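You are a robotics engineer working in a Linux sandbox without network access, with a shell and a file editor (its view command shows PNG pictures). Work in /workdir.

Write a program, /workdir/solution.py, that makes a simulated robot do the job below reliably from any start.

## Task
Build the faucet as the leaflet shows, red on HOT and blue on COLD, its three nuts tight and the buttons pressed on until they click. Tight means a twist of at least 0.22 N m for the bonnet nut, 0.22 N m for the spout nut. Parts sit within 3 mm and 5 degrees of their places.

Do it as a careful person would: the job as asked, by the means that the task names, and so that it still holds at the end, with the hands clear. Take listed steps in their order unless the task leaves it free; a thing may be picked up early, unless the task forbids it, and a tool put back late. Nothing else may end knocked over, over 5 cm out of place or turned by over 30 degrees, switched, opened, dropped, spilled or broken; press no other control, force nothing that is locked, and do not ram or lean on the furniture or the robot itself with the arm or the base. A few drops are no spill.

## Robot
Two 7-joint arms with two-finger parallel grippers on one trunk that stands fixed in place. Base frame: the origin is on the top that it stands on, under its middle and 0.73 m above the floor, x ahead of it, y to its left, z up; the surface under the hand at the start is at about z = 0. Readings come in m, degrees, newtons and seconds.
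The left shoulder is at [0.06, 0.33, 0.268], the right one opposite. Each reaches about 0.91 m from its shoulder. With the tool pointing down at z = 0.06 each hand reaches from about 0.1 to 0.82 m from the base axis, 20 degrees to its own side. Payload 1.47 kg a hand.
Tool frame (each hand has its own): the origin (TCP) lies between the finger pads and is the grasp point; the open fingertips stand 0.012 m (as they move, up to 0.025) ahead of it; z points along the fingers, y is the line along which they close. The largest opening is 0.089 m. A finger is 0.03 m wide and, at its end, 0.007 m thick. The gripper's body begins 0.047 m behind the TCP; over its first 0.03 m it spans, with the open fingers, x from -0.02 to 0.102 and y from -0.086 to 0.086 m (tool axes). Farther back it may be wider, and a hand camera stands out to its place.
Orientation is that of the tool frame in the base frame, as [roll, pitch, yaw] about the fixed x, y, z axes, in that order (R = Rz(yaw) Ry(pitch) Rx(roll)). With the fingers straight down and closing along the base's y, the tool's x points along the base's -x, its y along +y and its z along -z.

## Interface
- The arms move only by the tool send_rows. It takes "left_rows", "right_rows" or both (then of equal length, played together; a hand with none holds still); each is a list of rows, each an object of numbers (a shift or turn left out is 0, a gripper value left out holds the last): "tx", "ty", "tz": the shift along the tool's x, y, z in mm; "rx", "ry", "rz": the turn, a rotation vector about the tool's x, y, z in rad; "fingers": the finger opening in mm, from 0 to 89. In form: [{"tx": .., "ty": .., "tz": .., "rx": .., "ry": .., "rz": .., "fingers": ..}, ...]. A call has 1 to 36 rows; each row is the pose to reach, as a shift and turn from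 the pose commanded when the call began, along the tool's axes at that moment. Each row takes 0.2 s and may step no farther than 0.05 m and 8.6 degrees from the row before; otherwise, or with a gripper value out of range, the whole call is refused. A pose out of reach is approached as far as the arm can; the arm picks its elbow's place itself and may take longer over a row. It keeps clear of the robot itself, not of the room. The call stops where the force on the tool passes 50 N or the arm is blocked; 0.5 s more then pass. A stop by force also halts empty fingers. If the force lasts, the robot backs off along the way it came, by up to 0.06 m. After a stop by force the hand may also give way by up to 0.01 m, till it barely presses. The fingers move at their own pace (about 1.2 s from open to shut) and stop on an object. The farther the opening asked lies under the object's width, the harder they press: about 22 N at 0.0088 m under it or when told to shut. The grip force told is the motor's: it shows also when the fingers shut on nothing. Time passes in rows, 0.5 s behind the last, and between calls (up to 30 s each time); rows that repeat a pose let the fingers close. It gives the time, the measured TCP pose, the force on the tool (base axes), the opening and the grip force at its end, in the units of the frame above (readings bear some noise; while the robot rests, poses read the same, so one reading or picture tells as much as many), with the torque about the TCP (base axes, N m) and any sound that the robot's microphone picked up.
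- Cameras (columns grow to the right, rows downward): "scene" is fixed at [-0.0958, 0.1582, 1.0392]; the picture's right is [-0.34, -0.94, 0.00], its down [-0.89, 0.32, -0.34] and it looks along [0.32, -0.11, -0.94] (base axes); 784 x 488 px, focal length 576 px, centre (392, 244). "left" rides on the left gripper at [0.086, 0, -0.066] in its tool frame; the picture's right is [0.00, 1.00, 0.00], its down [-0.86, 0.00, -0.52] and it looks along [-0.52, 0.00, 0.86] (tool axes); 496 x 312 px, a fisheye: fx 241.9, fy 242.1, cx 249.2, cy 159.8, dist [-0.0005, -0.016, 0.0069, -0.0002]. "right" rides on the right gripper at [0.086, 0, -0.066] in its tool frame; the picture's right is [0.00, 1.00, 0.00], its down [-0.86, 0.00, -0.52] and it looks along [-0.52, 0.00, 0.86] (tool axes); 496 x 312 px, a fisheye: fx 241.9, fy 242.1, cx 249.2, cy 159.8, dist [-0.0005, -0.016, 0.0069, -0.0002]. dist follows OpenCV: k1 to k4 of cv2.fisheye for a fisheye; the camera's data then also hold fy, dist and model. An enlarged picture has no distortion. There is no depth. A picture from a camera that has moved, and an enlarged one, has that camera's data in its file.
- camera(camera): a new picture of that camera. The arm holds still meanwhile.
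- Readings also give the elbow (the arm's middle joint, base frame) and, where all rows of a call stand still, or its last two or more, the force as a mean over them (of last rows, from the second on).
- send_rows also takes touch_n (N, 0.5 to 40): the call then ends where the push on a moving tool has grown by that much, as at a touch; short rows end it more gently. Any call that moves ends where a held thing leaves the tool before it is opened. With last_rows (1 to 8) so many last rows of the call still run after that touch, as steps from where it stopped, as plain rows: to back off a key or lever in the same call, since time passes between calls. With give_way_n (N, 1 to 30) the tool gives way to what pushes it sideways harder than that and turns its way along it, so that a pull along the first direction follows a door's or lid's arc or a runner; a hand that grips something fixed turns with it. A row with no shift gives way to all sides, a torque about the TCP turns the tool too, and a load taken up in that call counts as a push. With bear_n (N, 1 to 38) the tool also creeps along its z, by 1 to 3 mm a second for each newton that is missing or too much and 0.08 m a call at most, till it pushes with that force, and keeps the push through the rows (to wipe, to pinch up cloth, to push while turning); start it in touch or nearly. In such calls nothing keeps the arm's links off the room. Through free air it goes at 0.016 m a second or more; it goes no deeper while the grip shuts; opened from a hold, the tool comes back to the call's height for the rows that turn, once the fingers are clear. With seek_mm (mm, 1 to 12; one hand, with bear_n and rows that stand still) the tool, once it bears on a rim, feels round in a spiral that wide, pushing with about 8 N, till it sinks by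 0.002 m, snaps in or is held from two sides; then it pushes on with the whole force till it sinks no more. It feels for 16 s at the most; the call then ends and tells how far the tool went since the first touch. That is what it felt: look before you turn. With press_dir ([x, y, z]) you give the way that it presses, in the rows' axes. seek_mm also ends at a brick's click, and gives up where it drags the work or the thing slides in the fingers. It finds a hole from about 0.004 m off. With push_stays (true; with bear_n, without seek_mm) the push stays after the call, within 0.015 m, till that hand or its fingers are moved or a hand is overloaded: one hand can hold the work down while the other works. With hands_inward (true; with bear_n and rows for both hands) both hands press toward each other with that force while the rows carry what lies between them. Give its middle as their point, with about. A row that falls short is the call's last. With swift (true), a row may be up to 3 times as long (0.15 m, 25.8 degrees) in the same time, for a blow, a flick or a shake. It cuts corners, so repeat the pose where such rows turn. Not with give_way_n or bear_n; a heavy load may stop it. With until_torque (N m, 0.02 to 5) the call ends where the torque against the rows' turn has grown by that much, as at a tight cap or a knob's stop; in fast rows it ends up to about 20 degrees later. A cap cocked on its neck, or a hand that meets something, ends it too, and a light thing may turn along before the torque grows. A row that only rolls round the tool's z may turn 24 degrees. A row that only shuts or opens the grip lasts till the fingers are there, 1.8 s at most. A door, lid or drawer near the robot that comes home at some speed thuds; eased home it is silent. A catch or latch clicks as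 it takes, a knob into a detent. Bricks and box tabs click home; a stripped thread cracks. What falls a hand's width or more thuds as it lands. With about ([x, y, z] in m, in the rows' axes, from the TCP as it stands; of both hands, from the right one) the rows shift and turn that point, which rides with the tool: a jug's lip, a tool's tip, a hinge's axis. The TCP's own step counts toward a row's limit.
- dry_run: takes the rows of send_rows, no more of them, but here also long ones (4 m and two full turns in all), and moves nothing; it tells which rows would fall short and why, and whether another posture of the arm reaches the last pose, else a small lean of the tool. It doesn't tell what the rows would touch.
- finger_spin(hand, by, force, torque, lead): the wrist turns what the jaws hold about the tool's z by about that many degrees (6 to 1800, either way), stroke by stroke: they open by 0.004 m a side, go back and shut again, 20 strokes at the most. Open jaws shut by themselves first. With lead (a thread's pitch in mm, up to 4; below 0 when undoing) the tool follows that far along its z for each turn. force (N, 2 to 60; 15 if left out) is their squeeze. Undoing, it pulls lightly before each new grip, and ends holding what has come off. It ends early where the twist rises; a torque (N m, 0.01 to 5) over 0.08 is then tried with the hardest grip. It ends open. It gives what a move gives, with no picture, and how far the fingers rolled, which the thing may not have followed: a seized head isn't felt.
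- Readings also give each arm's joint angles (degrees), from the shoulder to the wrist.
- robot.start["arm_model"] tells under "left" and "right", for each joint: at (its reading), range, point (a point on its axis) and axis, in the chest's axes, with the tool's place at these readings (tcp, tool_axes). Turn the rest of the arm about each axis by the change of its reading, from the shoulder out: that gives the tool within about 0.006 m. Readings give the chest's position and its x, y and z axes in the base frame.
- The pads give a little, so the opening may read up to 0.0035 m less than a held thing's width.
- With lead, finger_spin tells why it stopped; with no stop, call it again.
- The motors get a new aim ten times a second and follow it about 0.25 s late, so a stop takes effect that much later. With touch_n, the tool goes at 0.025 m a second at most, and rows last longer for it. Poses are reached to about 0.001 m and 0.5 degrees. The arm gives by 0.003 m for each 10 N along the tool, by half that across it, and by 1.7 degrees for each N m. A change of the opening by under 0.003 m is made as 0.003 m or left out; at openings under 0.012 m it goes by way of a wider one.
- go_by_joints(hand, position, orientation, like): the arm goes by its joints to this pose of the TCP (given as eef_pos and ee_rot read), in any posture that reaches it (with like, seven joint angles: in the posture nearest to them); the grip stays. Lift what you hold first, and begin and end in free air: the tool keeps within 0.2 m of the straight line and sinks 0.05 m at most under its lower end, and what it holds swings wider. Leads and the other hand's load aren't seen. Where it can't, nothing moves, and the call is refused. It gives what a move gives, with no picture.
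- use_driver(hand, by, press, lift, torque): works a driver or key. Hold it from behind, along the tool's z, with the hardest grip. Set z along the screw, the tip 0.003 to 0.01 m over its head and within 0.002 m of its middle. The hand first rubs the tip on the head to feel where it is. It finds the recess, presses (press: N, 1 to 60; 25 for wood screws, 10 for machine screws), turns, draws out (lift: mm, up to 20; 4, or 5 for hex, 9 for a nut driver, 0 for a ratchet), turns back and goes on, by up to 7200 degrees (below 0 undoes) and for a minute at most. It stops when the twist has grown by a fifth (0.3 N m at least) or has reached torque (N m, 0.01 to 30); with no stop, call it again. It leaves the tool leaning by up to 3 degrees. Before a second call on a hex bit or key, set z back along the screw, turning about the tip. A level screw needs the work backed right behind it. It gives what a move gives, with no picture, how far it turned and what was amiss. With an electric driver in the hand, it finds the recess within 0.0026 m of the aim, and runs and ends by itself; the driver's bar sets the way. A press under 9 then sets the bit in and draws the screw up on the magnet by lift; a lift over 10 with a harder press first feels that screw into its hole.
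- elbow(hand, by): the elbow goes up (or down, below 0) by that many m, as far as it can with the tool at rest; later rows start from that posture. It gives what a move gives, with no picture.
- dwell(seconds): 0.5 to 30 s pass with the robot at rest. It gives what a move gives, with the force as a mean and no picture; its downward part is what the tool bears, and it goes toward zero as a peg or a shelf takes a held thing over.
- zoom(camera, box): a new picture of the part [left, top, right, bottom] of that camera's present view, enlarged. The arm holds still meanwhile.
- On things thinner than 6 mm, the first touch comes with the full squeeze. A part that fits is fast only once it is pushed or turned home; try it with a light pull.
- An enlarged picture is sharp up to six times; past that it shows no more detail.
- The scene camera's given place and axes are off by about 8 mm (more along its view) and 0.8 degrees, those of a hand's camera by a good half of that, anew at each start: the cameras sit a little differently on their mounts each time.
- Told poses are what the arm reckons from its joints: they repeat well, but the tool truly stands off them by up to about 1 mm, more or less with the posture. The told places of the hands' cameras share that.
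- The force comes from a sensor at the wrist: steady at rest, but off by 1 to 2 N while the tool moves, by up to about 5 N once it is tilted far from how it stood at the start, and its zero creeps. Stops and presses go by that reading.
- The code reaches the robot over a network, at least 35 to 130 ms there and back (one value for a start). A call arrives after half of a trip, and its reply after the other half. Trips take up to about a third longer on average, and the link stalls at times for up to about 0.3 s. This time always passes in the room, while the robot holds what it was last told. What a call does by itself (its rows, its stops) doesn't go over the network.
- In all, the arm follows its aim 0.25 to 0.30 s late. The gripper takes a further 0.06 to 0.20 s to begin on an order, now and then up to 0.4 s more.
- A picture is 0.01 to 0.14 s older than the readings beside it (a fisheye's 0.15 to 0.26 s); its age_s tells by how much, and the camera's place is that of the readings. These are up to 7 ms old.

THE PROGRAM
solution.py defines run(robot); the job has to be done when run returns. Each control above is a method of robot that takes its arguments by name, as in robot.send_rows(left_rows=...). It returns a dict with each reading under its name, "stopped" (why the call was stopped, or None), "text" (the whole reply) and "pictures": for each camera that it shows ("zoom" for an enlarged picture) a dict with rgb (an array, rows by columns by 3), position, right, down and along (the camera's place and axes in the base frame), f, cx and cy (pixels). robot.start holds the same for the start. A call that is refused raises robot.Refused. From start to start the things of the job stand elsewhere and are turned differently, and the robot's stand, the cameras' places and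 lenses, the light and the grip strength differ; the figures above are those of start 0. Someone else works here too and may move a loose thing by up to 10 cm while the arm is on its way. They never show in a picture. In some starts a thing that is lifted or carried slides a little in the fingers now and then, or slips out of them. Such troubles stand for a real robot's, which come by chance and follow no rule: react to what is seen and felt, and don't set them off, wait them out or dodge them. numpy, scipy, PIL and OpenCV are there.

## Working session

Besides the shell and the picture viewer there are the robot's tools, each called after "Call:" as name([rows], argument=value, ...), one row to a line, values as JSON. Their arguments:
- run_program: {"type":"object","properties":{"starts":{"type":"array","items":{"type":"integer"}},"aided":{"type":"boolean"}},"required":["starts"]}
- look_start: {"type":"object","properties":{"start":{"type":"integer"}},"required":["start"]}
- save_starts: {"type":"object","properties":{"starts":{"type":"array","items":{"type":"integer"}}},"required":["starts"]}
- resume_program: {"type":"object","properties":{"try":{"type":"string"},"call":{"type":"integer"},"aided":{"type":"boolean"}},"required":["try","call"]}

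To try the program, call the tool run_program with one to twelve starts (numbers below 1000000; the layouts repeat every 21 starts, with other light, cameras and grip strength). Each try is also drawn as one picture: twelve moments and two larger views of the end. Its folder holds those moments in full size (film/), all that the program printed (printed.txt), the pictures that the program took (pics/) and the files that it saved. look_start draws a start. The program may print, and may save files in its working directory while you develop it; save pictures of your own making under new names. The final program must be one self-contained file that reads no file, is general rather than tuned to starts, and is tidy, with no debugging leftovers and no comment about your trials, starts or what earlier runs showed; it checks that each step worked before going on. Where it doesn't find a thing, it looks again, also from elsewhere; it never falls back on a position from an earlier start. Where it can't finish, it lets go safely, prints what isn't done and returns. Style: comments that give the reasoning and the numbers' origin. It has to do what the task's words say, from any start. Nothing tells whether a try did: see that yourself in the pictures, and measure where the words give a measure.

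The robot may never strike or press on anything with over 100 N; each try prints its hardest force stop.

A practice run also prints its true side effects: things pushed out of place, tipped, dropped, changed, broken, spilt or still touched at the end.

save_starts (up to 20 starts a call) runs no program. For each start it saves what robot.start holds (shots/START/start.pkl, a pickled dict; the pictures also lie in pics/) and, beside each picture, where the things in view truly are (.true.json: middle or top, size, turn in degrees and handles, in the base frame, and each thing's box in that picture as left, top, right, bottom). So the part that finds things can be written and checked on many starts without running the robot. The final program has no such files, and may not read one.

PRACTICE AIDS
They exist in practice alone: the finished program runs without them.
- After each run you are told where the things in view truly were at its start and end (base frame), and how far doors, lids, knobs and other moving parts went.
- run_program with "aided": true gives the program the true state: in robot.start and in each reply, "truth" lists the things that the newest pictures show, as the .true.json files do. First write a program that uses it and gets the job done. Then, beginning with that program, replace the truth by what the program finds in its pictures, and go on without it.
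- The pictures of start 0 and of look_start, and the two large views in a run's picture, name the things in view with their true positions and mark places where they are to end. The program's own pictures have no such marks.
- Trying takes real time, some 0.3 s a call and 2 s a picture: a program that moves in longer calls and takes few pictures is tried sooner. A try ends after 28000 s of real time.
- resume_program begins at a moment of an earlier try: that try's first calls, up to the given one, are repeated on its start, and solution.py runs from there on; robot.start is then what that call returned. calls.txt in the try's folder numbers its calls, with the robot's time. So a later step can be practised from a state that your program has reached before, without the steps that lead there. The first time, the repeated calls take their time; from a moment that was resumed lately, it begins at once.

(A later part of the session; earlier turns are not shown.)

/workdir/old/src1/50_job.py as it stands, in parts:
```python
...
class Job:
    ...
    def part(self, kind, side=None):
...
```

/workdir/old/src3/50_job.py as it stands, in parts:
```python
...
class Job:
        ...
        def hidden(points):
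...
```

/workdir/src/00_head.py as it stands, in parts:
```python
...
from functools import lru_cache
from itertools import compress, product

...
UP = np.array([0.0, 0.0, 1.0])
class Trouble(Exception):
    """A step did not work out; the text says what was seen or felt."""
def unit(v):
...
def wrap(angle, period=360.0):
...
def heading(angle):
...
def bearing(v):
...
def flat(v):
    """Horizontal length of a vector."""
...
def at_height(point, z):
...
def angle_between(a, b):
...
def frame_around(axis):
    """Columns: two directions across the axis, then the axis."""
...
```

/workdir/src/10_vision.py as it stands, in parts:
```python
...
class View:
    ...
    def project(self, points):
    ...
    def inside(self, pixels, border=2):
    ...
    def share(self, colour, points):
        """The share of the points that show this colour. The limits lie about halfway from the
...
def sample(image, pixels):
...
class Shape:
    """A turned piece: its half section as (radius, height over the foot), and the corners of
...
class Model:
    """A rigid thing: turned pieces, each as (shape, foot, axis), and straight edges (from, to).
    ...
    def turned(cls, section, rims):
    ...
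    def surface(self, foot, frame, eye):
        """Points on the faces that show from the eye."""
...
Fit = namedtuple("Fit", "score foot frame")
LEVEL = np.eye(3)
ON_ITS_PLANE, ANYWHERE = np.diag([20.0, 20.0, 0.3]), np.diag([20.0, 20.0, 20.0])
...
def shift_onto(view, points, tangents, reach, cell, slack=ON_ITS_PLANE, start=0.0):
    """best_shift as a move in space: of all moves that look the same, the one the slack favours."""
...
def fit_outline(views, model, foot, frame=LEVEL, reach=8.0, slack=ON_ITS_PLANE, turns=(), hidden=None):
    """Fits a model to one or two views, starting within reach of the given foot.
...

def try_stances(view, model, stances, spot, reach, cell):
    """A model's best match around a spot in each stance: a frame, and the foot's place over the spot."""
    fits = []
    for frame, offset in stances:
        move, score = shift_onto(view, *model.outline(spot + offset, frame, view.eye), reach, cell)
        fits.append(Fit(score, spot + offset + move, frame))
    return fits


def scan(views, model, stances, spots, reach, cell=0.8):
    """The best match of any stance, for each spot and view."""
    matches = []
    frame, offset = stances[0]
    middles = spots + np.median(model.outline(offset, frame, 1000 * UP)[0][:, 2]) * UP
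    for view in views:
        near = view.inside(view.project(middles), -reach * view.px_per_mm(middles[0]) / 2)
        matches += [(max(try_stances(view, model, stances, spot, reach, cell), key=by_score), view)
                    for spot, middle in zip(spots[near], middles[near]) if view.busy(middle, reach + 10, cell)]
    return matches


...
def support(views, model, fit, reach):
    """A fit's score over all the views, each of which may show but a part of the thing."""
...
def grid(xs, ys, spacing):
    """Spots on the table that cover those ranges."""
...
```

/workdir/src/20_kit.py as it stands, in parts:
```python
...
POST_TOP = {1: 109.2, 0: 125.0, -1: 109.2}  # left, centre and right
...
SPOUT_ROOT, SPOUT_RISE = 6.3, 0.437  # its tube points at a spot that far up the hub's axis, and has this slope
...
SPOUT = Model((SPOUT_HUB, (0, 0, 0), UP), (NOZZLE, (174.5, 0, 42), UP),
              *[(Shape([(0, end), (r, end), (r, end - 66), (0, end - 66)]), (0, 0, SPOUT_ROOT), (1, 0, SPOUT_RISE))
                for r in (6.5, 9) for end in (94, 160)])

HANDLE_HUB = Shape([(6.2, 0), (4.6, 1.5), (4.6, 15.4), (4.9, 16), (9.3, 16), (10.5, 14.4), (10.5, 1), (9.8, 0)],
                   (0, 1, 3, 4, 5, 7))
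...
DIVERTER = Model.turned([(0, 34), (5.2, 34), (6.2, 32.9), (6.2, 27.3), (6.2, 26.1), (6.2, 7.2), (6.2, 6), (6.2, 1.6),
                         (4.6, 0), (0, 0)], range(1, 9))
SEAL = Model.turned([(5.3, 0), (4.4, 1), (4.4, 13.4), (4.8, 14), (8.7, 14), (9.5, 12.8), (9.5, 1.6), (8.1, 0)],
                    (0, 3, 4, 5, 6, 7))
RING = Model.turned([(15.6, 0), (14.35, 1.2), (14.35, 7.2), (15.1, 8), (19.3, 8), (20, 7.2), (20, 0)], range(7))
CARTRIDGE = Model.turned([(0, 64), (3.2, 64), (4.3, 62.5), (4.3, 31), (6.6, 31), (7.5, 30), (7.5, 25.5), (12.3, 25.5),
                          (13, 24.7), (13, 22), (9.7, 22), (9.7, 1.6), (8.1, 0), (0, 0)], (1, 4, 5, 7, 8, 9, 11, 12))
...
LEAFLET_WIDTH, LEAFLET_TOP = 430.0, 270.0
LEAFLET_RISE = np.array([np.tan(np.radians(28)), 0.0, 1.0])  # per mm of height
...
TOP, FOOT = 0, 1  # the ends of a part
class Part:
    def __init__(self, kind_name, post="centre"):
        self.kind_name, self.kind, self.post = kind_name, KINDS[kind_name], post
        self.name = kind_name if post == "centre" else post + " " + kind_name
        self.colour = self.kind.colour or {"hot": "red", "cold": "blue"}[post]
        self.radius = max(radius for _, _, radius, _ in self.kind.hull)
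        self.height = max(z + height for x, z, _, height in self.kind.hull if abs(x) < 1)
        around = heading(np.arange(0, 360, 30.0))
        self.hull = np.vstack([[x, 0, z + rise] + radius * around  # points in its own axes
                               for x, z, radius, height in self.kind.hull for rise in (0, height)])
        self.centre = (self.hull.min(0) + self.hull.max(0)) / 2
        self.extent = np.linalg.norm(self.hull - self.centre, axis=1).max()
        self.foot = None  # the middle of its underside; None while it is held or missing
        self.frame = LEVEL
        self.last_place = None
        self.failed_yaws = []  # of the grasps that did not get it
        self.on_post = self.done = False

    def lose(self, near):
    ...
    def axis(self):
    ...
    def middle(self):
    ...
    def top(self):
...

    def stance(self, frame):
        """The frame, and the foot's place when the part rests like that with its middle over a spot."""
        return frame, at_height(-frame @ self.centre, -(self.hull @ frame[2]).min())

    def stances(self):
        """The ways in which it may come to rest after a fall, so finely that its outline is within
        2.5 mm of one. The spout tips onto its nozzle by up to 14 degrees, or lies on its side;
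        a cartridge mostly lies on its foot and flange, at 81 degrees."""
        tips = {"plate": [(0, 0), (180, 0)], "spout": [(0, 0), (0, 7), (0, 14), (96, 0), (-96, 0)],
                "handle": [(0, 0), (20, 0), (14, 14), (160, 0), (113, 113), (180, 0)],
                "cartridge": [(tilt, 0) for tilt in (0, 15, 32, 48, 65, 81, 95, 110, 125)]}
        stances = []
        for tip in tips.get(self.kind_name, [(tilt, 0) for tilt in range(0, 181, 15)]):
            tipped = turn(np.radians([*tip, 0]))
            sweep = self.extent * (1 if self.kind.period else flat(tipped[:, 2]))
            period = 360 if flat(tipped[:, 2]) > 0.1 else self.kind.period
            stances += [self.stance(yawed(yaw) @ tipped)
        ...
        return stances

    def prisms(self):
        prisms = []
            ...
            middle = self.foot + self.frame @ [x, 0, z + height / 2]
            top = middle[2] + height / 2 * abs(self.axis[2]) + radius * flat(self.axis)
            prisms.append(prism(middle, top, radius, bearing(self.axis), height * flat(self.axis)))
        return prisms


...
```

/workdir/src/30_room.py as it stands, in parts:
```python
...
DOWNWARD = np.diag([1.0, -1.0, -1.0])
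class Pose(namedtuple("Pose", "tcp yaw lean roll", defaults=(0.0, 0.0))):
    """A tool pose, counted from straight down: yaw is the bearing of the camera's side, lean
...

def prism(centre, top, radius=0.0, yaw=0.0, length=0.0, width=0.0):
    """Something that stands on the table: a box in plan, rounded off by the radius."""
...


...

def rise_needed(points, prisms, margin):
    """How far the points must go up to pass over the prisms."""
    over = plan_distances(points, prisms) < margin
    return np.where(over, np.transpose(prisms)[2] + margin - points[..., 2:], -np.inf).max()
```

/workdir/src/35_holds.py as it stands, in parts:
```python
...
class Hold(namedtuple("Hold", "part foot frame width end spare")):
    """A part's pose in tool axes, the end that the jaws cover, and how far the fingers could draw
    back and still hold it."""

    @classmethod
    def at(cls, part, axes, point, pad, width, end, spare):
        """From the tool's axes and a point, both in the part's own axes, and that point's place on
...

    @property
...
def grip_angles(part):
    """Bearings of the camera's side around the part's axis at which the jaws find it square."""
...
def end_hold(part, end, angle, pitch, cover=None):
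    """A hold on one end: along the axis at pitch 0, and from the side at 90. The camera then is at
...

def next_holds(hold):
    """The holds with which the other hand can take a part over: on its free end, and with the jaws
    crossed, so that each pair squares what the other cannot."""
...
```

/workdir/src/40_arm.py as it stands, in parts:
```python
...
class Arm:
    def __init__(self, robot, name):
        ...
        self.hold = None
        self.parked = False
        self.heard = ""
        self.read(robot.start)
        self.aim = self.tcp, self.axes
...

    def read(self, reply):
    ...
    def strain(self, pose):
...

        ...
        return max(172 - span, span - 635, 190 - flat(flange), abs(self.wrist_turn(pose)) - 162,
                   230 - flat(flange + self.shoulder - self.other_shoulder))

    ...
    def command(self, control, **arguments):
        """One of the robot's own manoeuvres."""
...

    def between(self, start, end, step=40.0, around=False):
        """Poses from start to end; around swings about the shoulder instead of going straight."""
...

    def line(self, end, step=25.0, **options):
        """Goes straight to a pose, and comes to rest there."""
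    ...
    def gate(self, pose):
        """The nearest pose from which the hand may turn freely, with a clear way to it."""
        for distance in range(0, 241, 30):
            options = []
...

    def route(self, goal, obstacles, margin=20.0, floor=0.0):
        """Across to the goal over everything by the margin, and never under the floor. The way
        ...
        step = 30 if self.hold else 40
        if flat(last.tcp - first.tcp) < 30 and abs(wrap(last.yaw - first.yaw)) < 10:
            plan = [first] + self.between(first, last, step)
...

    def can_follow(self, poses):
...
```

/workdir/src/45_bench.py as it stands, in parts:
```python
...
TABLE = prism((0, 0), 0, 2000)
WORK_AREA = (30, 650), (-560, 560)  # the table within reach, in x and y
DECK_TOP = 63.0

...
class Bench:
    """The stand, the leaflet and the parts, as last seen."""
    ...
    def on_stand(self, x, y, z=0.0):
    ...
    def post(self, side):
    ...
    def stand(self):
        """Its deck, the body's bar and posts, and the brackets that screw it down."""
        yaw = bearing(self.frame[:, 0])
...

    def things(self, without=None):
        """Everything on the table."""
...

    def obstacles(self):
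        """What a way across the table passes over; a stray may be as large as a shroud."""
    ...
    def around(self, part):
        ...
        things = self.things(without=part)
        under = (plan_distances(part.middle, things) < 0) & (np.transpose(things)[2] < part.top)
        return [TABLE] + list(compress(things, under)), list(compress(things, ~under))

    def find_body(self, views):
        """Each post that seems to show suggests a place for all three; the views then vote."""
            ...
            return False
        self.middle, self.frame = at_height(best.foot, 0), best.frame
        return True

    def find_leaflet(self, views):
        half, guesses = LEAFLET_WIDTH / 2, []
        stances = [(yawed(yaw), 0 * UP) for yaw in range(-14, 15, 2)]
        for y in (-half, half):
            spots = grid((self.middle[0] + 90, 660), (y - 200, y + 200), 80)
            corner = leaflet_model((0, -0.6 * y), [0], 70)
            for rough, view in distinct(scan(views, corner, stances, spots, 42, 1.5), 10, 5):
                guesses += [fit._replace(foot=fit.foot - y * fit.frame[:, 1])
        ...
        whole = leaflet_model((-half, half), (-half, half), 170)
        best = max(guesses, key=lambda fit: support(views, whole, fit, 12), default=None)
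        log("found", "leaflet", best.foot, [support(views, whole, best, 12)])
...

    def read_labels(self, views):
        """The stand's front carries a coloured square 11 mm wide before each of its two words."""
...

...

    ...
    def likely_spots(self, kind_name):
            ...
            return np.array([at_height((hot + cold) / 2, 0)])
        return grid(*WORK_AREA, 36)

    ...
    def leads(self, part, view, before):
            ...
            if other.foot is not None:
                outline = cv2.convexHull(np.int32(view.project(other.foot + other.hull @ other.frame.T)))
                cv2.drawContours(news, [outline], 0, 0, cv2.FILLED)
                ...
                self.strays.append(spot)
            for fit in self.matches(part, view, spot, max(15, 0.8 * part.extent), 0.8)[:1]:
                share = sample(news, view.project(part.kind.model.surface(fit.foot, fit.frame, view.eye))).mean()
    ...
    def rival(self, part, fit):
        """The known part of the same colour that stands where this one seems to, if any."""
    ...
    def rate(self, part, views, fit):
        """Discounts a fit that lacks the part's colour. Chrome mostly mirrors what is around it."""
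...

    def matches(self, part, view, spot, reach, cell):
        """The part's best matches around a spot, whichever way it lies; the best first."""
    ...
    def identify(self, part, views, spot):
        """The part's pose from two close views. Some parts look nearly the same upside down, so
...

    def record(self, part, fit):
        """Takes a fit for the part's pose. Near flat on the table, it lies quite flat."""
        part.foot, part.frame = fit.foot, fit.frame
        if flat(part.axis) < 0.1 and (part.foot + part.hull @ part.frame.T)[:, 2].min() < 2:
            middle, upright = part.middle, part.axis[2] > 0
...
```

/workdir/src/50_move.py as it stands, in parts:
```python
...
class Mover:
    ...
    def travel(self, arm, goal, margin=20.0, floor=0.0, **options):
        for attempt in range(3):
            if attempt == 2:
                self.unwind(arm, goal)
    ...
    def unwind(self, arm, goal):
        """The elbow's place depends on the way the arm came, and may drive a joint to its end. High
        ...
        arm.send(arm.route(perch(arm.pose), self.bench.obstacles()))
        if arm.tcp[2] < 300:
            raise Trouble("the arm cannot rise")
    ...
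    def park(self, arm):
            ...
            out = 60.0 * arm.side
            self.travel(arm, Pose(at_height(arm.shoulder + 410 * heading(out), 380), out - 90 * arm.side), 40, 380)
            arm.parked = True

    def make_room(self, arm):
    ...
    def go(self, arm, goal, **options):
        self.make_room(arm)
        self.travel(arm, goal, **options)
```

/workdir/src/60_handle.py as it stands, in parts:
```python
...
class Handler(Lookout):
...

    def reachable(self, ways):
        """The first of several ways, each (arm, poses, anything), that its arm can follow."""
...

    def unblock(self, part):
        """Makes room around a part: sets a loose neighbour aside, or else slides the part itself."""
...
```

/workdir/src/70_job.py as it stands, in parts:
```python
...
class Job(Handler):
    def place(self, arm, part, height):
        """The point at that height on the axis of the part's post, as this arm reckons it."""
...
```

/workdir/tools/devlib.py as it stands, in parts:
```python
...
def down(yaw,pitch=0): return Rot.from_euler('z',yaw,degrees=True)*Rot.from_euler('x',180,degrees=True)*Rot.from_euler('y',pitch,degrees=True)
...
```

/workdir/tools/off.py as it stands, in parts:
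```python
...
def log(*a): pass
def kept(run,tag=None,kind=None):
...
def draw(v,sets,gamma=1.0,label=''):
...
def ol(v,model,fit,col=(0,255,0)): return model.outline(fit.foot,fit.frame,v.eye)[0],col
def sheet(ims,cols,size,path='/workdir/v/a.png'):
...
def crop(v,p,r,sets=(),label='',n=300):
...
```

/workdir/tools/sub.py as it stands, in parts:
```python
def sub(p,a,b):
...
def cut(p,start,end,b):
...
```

View /workdir/v/a.png

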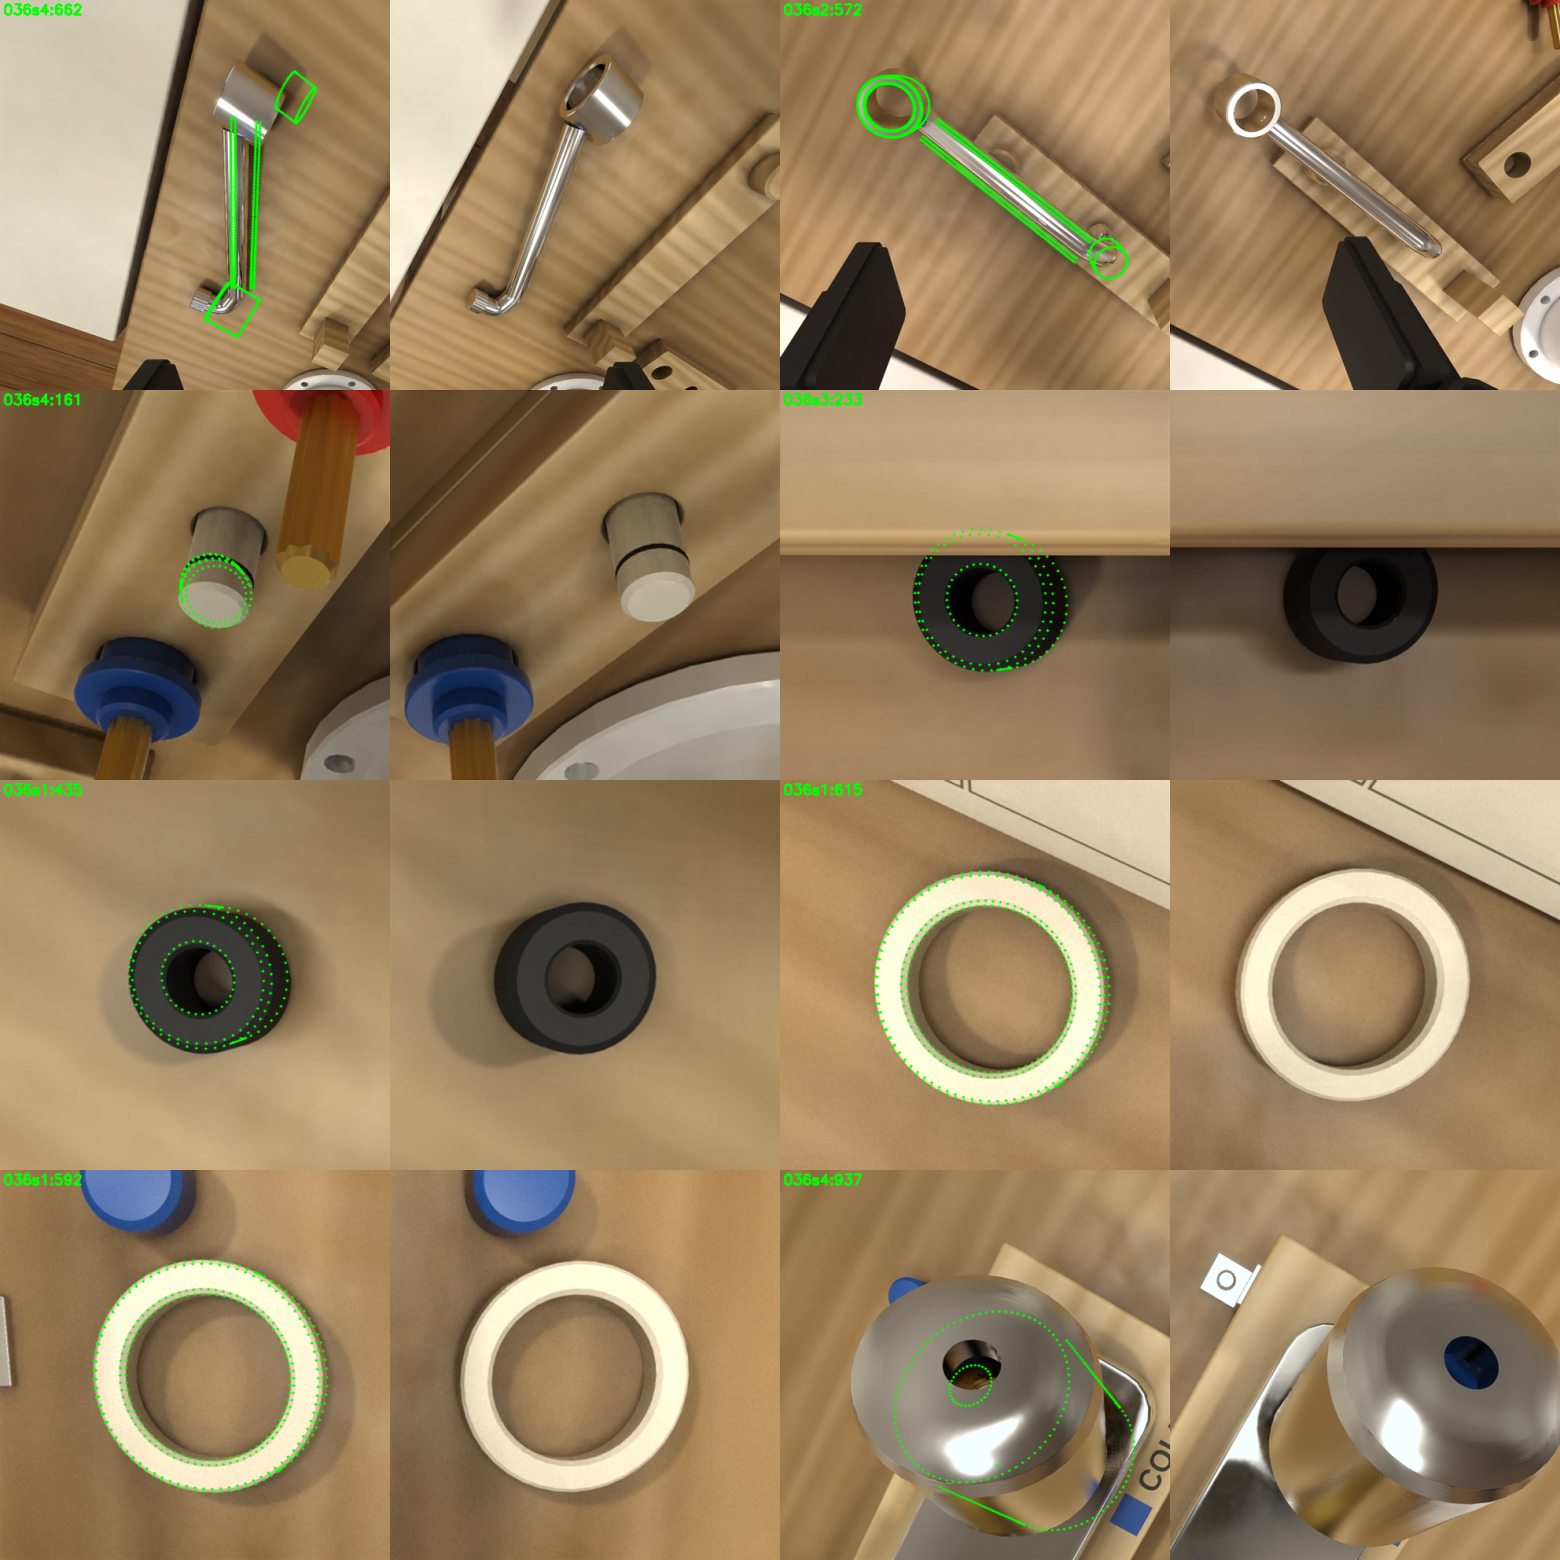

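```bash
cd /workdir && cat > tools/t35.py <<'E'
exec(open('/workdir/tools/off.py').read())
b=Bench(); ims=[]
for key in ('036s3:233','036s1:435','036s1:615','036s1:592','036s2:419','036s3:454'):
    K=[k for k in kept(key[:3]+'_start'+key[4],'pair') if k[0]==key]
    views=[k[2] for k in K[:2]]; spot,T=K[0][3][:2]; part=[p for p in b.parts if p.name==K[0][1]][0]
    f=b.identify(part,views,spot); top=f.foot+(part.height*f.frame[:,2] if f.frame[2,2]>0 else 0)
    rs=np.arange(3,22,.05); prof=0
    for v in views:
        A=heading(np.arange(0,360,3.))@f.frame.T; P=top+rs[:,None,None]*A; g=np.log(sample(np.float32(v.rgb),v.project(P))+20)
        prof=prof+np.median(np.linalg.norm(np.gradient(ndimage.gaussian_filter1d(g,1.5,axis=0),axis=0),axis=-1),1)
    pk=[(round(rs[i],2),int(prof[i]*1000)) for i in range(1,len(rs)-1) if prof[i]>prof[i-1] and prof[i]>prof[i+1] and prof[i]>2*np.median(prof)]
    _print(key,part.name,'tilt',T[0][3],'top z %.1f'%top[2],[(float(a),b_) for a,b_ in pk])
    if 'seal' in part.name: ims+=[crop(v,top,13,n=400) for v in views]
ims=[np.uint8(255*(im/255.)**.5) for im in ims]
for n,k,v,rest in kept('036','look','diverter'):
    f=fit_outline([v],DIVERTER,rest[0],rest[1],3); _print(n,round(f.score,2),round(v.share('white',DIVERTER.surface(f.foot,f.frame,v.eye)),2),v.gains)
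    if n in('036s4:148','036s4:165'): ims.append(draw(v,[ol(v,DIVERTER,Fit(0,*rest))],label=n))
sheet(ims,3,400)
E
python3 tools/t35.py
```

```text
036s3:233 hot seal tilt 180 top z 15.0 [(3.25, 17), (3.5, 18), (3.65, 21), (3.85, 28), (4.5, 159), (4.65, 115), (4.8, 105), (5.0, 89), (8.2, 54), (8.5, 58), (9.25, 32), (9.6, 51)]
036s1:435 cold seal tilt 0 top z 11.8 [(3.2, 24), (3.4, 22), (3.8, 33), (3.95, 39), (4.1, 46), (4.3, 74), (4.55, 115), (4.75, 148), (5.1, 64), (8.2, 20), (8.4, 45), (8.65, 65), (8.95, 79), (9.45, 45), (9.9, 21)]
036s1:615 ring tilt 180 top z 8.3 [(12.25, 23), (14.15, 198), (14.4, 169), (15.35, 108), (19.35, 103), (19.8, 192), (20.0, 186)]
036s1:592 ring tilt 0 top z 7.8 [(14.15, 184), (14.45, 163), (15.3, 93), (19.35, 100), (19.8, 199), (20.0, 227)]
036s2:419 ring tilt 0 top z 8.0 [(11.95, 15), (12.25, 19), (12.5, 20), (12.7, 16), (13.55, 16), (14.15, 191), (14.45, 140), (15.35, 88), (19.4, 89), (19.85, 163), (20.0, 140), (20.7, 15)]
036s3:454 ring tilt 0 top z 7.9 [(13.85, 36), (14.2, 91), (14.45, 89), (15.0, 71), (15.25, 62), (19.45, 62), (19.6, 66), (19.85, 126), (20.05, 149), (20.4, 12)]
036s1:148 0.53 0.38 [1. 1. 1.]
036s1:305 0.76 0.85 [1. 1. 1.]
036s2:176 0.64 0.38 [1.  0.9 0.9]
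036s3:170 0.65 0.38 [1.2 1.1 1.1]
036s3:194 0.67 0.5 [1.2 1.1 1.1]
036s3:199 0.66 0.5 [1.2 1.1 1.1]
036s3:204 0.65 0.5 [1.2 1.1 1.1]
036s4:148 0.53 0.38 [1. 1. 1.]
036s4:165 0.42 0.4 [1. 1. 1.]
036s4:189 0.65 0.44 [1. 1. 1.]
036s4:199 0.03 0.0 [1. 1. 1.]
036s4:219 0.66 0.46 [1. 1. 1.]
036s4:229 0.05 0.0 [1. 1. 1.]
```

View /workdir/v/a.png

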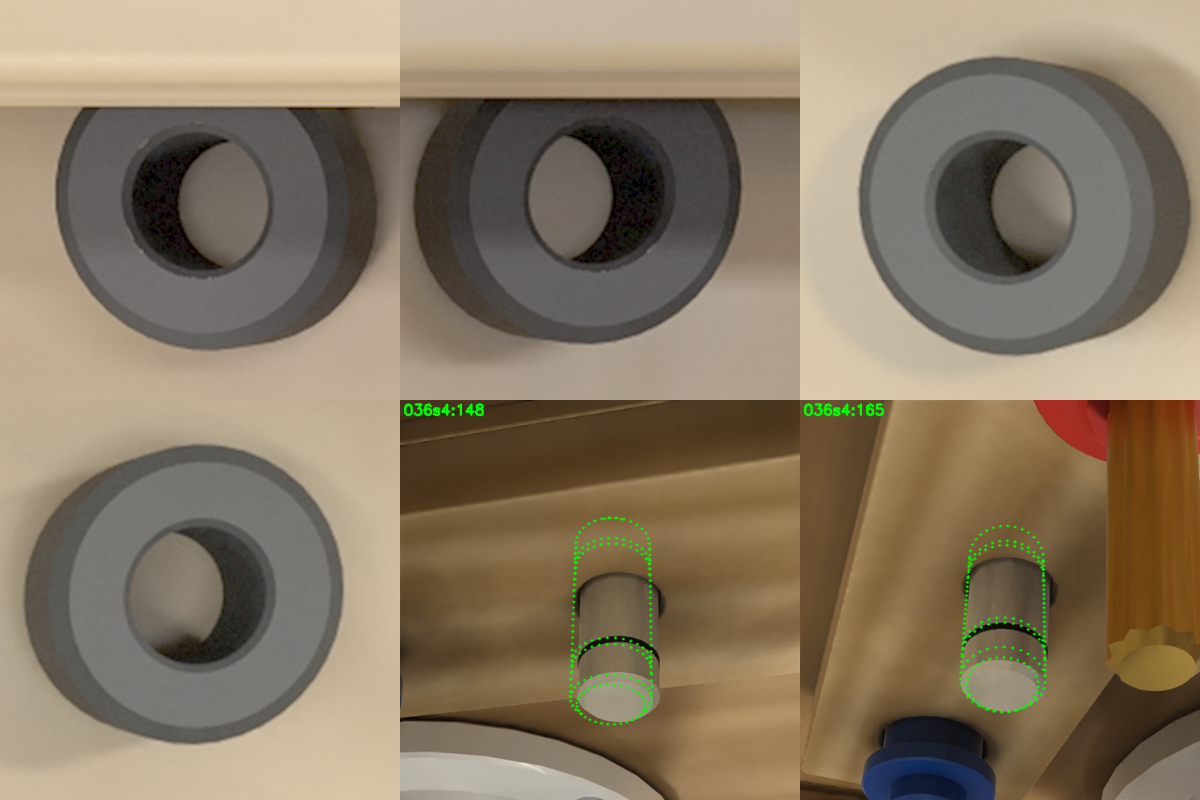

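```bash
cd /workdir && cat > tools/t36.py <<'E'
exec(open('/workdir/tools/off.py').read())
b=Bench(); ims=[]
for key in ('036s1:299','036s3:190','036s4:185','036s4:215'):
    K=[k for k in kept(key[:3]+'_start'+key[4],'pair') if k[0]==key]
    views=[k[2] for k in K[:2]]; spot,T=K[0][3][:2]; part=[p for p in b.parts if p.name==K[0][1]][0]
    f=b.identify(part,views,spot); v=views[0]
    ax=f.frame[:,2]; side=unit(np.cross(ax,v.eye-f.foot))
    zs,xs=np.meshgrid(np.arange(-4,38,1/14),np.arange(9,-9,-1/14))
    im=np.ascontiguousarray(sample(v.rgb,v.project(f.foot+zs[...,None]*ax+xs[...,None]*side))[...,::-1])
    for z in range(0,36,2): cv2.line(im,(14*(z+4),0),(14*(z+4),14),(0,255,0),1); cv2.putText(im,str(z),(14*(z+4)+2,12),0,.35,(0,255,0),1)
    ims.append(im)
top=np.vstack([np.hstack(ims[k:k+2]) for k in range(0,len(ims),2)]); ims=[]
for key in ('036s1:978','036s4:1046'):
    ims+=[cv2.resize(k[2].rgb[...,::-1],(top.shape[1]//4,)*2) for k in kept(key[:3]+'_start'+key[4],'pair') if k[0]==key]
cv2.imwrite('v/a.png',np.vstack([top,np.hstack(ims)]))
E
python3 tools/t36.py
```

```text
(no output)
```

View /workdir/v/a.png

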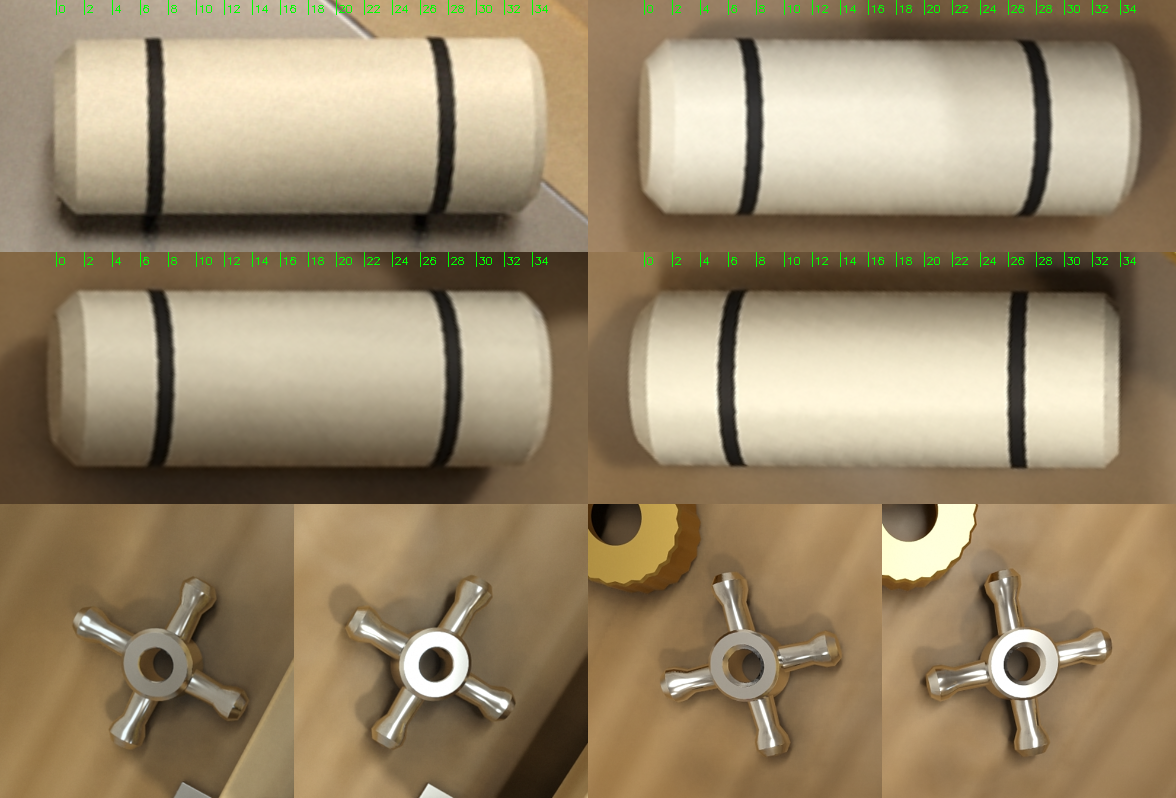

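```bash
cd /workdir && python3 - <<'E'
exec(open('/workdir/tools/sub.py').read())
# ---- vision
cut('10_vision.py','def try_stances(','def scan(','''def try_stances(view, model, stances, spot, reach, cell, hidden=None):
    """A model's best match around a spot in each stance: a frame, and the foot's place over the spot."""
    fits = []
    for frame, offset in stances:
        points, tangents = model.outline(spot + offset, frame, view.eye)
        seen = ~hidden(points, view.eye) if hidden else np.ones(len(points), bool)
        if seen.mean() > 0.25:
            move, score = shift_onto(view, points[seen], tangents[seen], reach, cell)
            fits.append(Fit(score * min(1, 2 * seen.mean()), spot + offset + move, frame))
    return fits


''')
# ---- kit
cut('20_kit.py','              *[(Shape([(0, end)','HANDLE_HUB','''              *[(Shape([(0, 160), (r, 160), (r, 28), (0, 28)]), (0, 0, SPOUT_ROOT), (1, 0, SPOUT_RISE)) for r in (6.5, 9)])

''')
cut('20_kit.py','SEAL = Model','CARTRIDGE =','''SEAL = Model.turned([(4.9, 0), (4.4, 0.7), (4.4, 13.3), (4.9, 14), (8.4, 14), (9.5, 12.6), (9.5, 1.4), (8.4, 0)],
                    (0, 3, 4, 5, 6, 7))
RING = Model.turned([(15.3, 0), (14.3, 1), (14.3, 7), (15.3, 8), (19.35, 8), (20, 7.3), (20, 0.7), (19.35, 0)], range(8))
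''')
sub('20_kit.py','"spout": [(0, 0), (0, 7), (0, 14), (96, 0), (-96, 0)],','\n                "spout": [(0, 0), (0, 7), (0, 14), (15, 10), (-15, 10), (96, 0), (-96, 0)],')
sub('20_kit.py','[(0, 0), (180, 0)], \n','[(0, 0), (180, 0)],\n')
sub('20_kit.py','''        for tip in tips.get(self.kind_name, [(tilt, 0) for tilt in range(0, 181, 15)]):''','''        for tip in tips.get(self.kind_name, [(tilt, 0) for tilt in range(0, 91 if self.reversible else 181, 15)]):''')
sub('20_kit.py','''        self.radius = max(''','''        self.reversible = kind_name in ("seal", "ring")  # their two ends are alike
        self.radius = max(''')
cut('20_kit.py','            top = middle[2] + height','        return prisms','''            half = height / 2 * abs(self.axis[2]) + radius * flat(self.axis)
            prisms.append(prism(middle, middle[2] + half, radius, bearing(self.axis), height * flat(self.axis),
                                bottom=middle[2] - half))
''')
sub('20_kit.py','''    def stance(self, frame):''','''    def outline(self):
        return self.foot + self.hull @ self.frame.T

    def stance(self, frame):''')
# ---- room
cut('30_room.py','def prism(','def rise_needed','''def prism(centre, top, radius=0.0, yaw=0.0, length=0.0, width=0.0, bottom=-np.inf):
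    """An upright obstacle: a box in plan, rounded off by the radius."""
    return [centre[0], centre[1], top, bottom, radius, *heading(yaw)[:2], length / 2, width / 2]


def plan_distances(points, prisms):
    x, y, _, _, radius, cos, sin, along, across = np.reshape(prisms, (-1, 9)).T
    dx, dy = points[..., :1] - x, points[..., 1:2] - y
    u, v = abs(dx * cos + dy * sin) - along, abs(dy * cos - dx * sin) - across
    return np.hypot(np.maximum(u, 0), np.maximum(v, 0)) + np.minimum(np.maximum(u, v), 0) - radius


def tops(prisms):
    return np.reshape(prisms, (-1, 9))[:, 2]


def distances(points, prisms):
    """Each point's distance from the nearest prism; below zero it is inside one."""
    z, bottoms = points[..., 2:], np.reshape(prisms, (-1, 9))[:, 3]
    return np.maximum(plan_distances(points, prisms), np.maximum(z - tops(prisms), bottoms - z)).min(-1, initial=1000)


def clearance(points, prisms):
    return distances(points, prisms).min()


def nearby(point, prisms, reach):
    return list(compress(prisms, plan_distances(point, prisms) < reach))


''')
sub('30_room.py','np.transpose(prisms)[2] + margin','tops(prisms) + margin')
# ---- holds
sub('35_holds.py','''    """A part's pose in tool axes, the end that the jaws cover, and how far the fingers could draw
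    back and still hold it."""''','''    """A part's pose in tool axes, the end that the jaws cover (None if the hold only serves to move
    the part), and how far the fingers could draw back and still hold it."""''')
cut('35_holds.py','def next_holds','    """The holds with which','''def makeshift_holds(part):
    """Holds that just get a part out of a tight spot, with the pads' very corner if need be: across
    it, or end to end if it lies. Each is given by the jaws' bearing, a point and the width there."""
    if part.kind_name in ("plate", "spout"):
        return []
    level, top = at_height(part.axis, 0), (part.height - 3) * UP
    widest = part.kind.widths[FOOT]
    if flat(level) < 0.2:
        end = TOP if part.axis[2] > 0 else FOOT
        grips = [(part.yaw + angle, 3 * UP if end == FOOT else top, end_hold(part, end, angle, 0).width)
                 for angle in grip_angles(part)]
    else:
        grips = [(bearing(level) + side, z * UP, width) for side in (90, -90)
                 for z, width in ((5, widest), (min(part.height / 2, 17), widest), (top[2] - 2, part.kind.widths[TOP]))]
        if flat(level) > 0.97:
            grips += [(bearing(level) + side, part.centre, part.height) for side in (0, 180)]
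    holds = []
    for (jaws, point, width), lean in product(grips, range(-64, 65, 16)):
        axes = part.frame.T @ Pose(None, jaws + 90, lean).axes
        holds += [Hold.at(part, axes, point, (aside, 10), width, None, 7.5) for aside in (-11, 11) if aside * lean <= 0]
    return holds


def next_holds(hold):
''')
# ---- arm
sub('40_arm.py','230 - flat(flange + self.shoulder','245 - flat(flange + self.shoulder')
sub('40_arm.py','''    def between(self, start''','''    def raise_elbow(self):
        """The arm turns the tool with all its joints. So its elbow strays sideways from move to move,
        and in the end meets the other arm or drives a joint to its stop."""
        out = heading(bearing(self.tcp - 247 * self.axes[:, 2] - self.shoulder))
        aside = np.cross(out, 1000 * np.array(self.reply[self.name + "_elbow"]) - self.shoulder)[2]
        if abs(aside) > 40 and abs(aside - self.elbow_aside) > 15:
            self.command("elbow", by=0.3)
            log("elbow", self.name, aside, self.joints)
            self.elbow_aside = np.cross(out, 1000 * np.array(self.reply[self.name + "_elbow"]) - self.shoulder)[2]

    def between(self, start''')
sub('40_arm.py','''        self.parked = False
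        self.heard = ""''','''        self.parked = False
        self.elbow_aside = 0.0  # where it stayed when it was last raised
        self.heard = ""''')
cut('40_arm.py','        """The nearest pose from which','        for distance in range(0, 241','''        """The nearest pose from which the hand may turn freely, with a clear way to it. A hand that
        is nearly level rights itself on the spot: turning it while it travels may flip the wrist."""
        if np.hypot(pose.lean, pose.roll) > 45:
            pose = Pose(pose.tcp, pose.yaw)
''')
sub('40_arm.py','if flat(last.tcp - first.tcp) < 30 and abs(wrap(last.yaw - first.yaw)) < 10:','if flat(last.tcp - first.tcp) < 30 and abs(wrap(last.yaw - first.yaw)) < 10:')
# ---- bench
sub('45_bench.py','WORK_AREA = (30, 650), (-560, 560)  # the table within reach, in x and y\nDECK_TOP = 63.0','''KIT_AREA = (30, 650), (-560, 560)  # where the kit may be laid out, in x and y
WORK_AREA = (-150, 650), (-590, 590)  # the table within reach
DECK_TOP, DECK_BOTTOM = 63.0, 45.0''')
cut('45_bench.py','        """Its deck, the body','    def things','''        """Its deck, the body's bar and posts, its legs and the brackets that screw them down."""
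        yaw = bearing(self.frame[:, 0])
        return [prism(self.middle, DECK_TOP, 0, yaw, 88, 288, DECK_BOTTOM), prism(self.middle, 69, 0, yaw, 30, 236, DECK_TOP),
                *[prism(self.post(side), top, 15) for side, top in POST_TOP.items()],
                *[prism(self.on_stand(0, y), top, 0, yaw, length, 18) for y in (-135, 135)
                  for top, length in ((DECK_TOP, 88), (22, 126))]]

''')
sub('45_bench.py','(np.transpose(things)[2] < part.top)','(tops(things) < part.top)')
sub('45_bench.py','''    def find_body(''','''    def buried(self, part, spot):
        """A test for the points of a part near that spot that lie within something else."""
        things = nearby(spot, self.stand() + self.holders, part.extent + 30)
        return lambda points, eye: distances(points, things) < -2

    def find_body(''')
sub('45_bench.py','''        self.middle, self.frame = at_height(best.foot, 0), best.frame
        return True
''','''        self.middle, self.frame = at_height(best.foot, 0), best.frame
        self.place_leaflet(self.on_stand(100, 0), self.frame)  # until it is seen, it may stand that close
        return True

    def place_leaflet(self, foot, frame):
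        """As a flight of steps, finest where the fingers get near."""
        heights = np.r_[0, 5, 10, 16, 24, 34, 46, np.arange(60, LEAFLET_TOP + 1, 30)]
        self.leaflet = [prism(foot + frame @ (low * LEAFLET_RISE + [110, 0, 0]), high, 1, bearing(frame[:, 0]), 220, LEAFLET_WIDTH)
                        for low, high in zip(heights, heights[1:])]
''')
cut('45_bench.py','        best = max(guesses, key=lambda fit: support(views, whole','    def read_labels','''        best = max(guesses, key=lambda fit: support(views, whole, fit, 5), default=None)
        log("found", "leaflet", best.foot, bearing(best.frame[:, 0]), [support(views, whole, best, 5)])
        if best and support(views, whole, best, 5) > 0.55:
            showing = [view for view in views if view.inside(view.project(whole.outline(*best[1:], view.eye)[0])).mean() > 0.2]
            best = fit_outline(showing, whole, best.foot, best.frame, 1, turns=[UP]) if showing else best
            log("refit", best.score, best.foot, bearing(best.frame[:, 0]), len(showing))
            self.place_leaflet(at_height(best.foot, 0), best.frame)

''')
sub('45_bench.py','        return grid(*WORK_AREA, 36)','        return grid(*KIT_AREA, 36)')
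sub('45_bench.py','view.project(other.foot + other.hull @ other.frame.T)','view.project(other.outline())')
sub('45_bench.py','for fit in self.matches(part, view, spot, max(15, 0.8 * part.extent), 0.8)[:1]:','for fit in self.matches(part, view, [spot], max(15, 0.8 * part.extent), 0.8)[:1]:')
cut('45_bench.py','    def matches(','    def record(','''    def levels(self, part, spot):
        """The spot at all heights at which a part may rest there: on the table, or caught on something."""
        highest = tops(nearby(spot, self.things(without=part)[len(self.leaflet):], part.extent)).max(initial=0)
        return [at_height(spot, z) for z in np.linspace(0, highest, int(np.ceil(highest / 15)) + 1)]

    def possible(self, part, fit, slack):
        """Whether the part would rest on something in that pose, and not be in a known part's place."""
        outline = fit.foot + part.hull @ fit.frame.T
        return (outline[:, 2].min() > -slack and clearance(outline, [TABLE] + self.things(without=part)) < slack
                and not self.rival(part, fit) and all(np.linalg.norm(fit.foot - foot) > 6 for foot in part.phantoms))

    def matches(self, part, view, spots, reach, cell):
        """The part's best matches around some spots, whichever way it lies; the best first."""
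        stances = part.stances()
        fits = [fit for spot in spots
                for fit in try_stances(view, part.kind.model, stances, spot, reach, cell, self.buried(part, spot))]
        fits = islice((fit for fit in sorted(fits, key=by_score)[::-1] if self.possible(part, fit, 9)), 40)
        return sorted((self.rate(part, [view], fit) for fit in fits), key=by_score)[::-1]

    def identify(self, part, views, spot):
        """The part's pose from two close views. Some parts look nearly the same upside down, so
        both ways up are fitted; the usual one wins a tie."""
        def refine(fit, reach):
            turns = LEVEL if part.kind.period else frame_around(fit.frame[:, 2]).T[:2]
            fit = fit_outline(views, part.kind.model, fit.foot, fit.frame, reach, ANYWHERE, turns, self.buried(part, spot))
            return fit._replace(score=(self.rate(part, views, fit).score + 0.01 * fit.frame[2, 2]) * self.possible(part, fit, 6))

        def flipped(fit):
            return Fit(0, fit.foot + part.height * fit.frame[:, 2], fit.frame @ DOWNWARD)

        def alike(a, b):
            axes = [0, 2] if part.kind_name == "spout" else [2]
            return abs(a.foot[2] - b.foot[2]) < 20 and all(angle_between(a.frame[:, k], b.frame[:, k]) < 25 for k in axes)

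        starts = []
        spots = [level for level in self.levels(part, spot) if abs(level[2] - spot[2]) < 25] or [spot]
        for fit in self.matches(part, views[0], spots, 12, 0.6):
            if len(starts) < 6 and not any(alike(fit, other) for other in starts):
                starts.append(fit)
        best = max((refine(fit, 12) for fit in starts), key=by_score, default=Fit(0.0, spot, LEVEL))
        best = max(best, refine(best, 1), refine(flipped(best), 1), key=by_score)
        return flipped(best)._replace(score=best.score) if part.reversible and best.frame[2, 2] < 0 else best

''')
sub('45_bench.py','(part.foot + part.hull @ part.frame.T)[:, 2].min() < 2','part.outline()[:, 2].min() < 3')
sub('45_bench.py','''        highest = tops(nearby(spot, self.things(without=part)[len(self.leaflet):], part.extent)).max(initial=0)
''','''        things = [thing for thing in self.things(without=part) if thing not in self.leaflet]
        highest = tops(nearby(spot, things, min(part.extent, 30))).max(initial=0)
''')
sub('00_head.py','import compress, product','import compress, islice, product')
sub('20_kit.py','''        self.on_post = self.done = False
''','''        self.phantoms = []  # places where it seemed to be, but was not
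        self.on_post = self.done = False
''')
# ---- move
sub('50_move.py','''        for attempt in range(3):
            if attempt == 2:''','''        arm.raise_elbow()
        for attempt in range(3):
            if attempt == 2:''')
sub('50_move.py','''40, 380)
            arm.parked = True''','''40, 380)
            arm.raise_elbow()
            arm.parked = True''')
sub('50_move.py','''        self.travel(arm, goal, **options)
''','''        self.travel(arm, goal, **options)

    def reachable(self, ways):
        """The first of several ways, each (arm, poses, anything), that its arm can follow."""
        for attempt in range(2):
            for arm, poses, way in ways[:10]:
                self.make_room(arm)
                arm.raise_elbow()
                if arm.can_follow(arm.route(poses[0], self.bench.obstacles()) + poses[1:]):
                    return arm, poses, way
            if ways and not attempt:
                self.make_room(ways[0][0])
                self.unwind(ways[0][0], ways[0][1][0])
        raise Trouble("no hand can get there")
''')
sub('50_move.py','if arm.tcp[2] < 300:','if arm.tcp[2] < 250:  # the tool may sink by 50 mm on the way')
cut('60_handle.py','    def reachable(','    def unblock','')
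E
grep -n "transpose(" src/[0-9]*.py; sed -n 1,60p tools/t8.py
```

```text
ONLY='01234'
exec(open('/workdir/tools/off.py').read())
def truename(p): return TRUE_NAME.get(p.kind_name, p.name if p.kind_name in ("cartridge","button") else p.kind_name)
for run in SURVEYS[int(sys.argv[1])::2]:
    K,T=survey_of(run); V=[k[2] for k in K]; t=time.time()
    lines=[]
    def log(*a): lines.append(a[1][:5]+':'+','.join('%d'%(100*x) for x in a[3][:3]))
    b=Bench(); ok=b.find_body(V); b.find_leaflet(V); b.read_labels(V); b.find_parts(V)
    bad=[]
    for p in b.parts:
        if p.foot is None: bad.append(p.name+' MISSING'); continue
        c=p.foot+p.frame@[83*(p.kind_name=='spout'),0,0]
        L=[(flat(np.array(x['centre'])*1000-c),x['yaw']) for x in T if x['name']==truename(p)]
        if L:
            d,y=min(L); dy=wrap(p.yaw-y+(90 if p.kind_name=='spout' else 0),p.kind.period) if p.kind.period else 0
            if d>13 or abs(dy)>4: bad.append('%s off %.0f yaw %.0f'%(p.name,d,dy))
    for x in T:
        if not any(p.foot is not None and truename(p)==x['name'] and flat(np.array(x['centre'])*1000-p.foot-p.frame@[83*(p.kind_name=='spout'),0,0])<16 for p in b.parts): bad.append('UNFOUND '+x['name'])
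    print(run,ok,b.hot_side,'yaw',round(bearing(b.frame[:,0])),'%.0fs'%(time.time()-t),' '.join(lines),'| nut',b.named('spout nut')[0].foot,bad,flush=True)
    pickle.dump(dict(b.__dict__,parts=[(p.foot,p.frame) for p in b.parts]),open('/workdir/runs/%s/bench.pkl'%run,'wb'))
```

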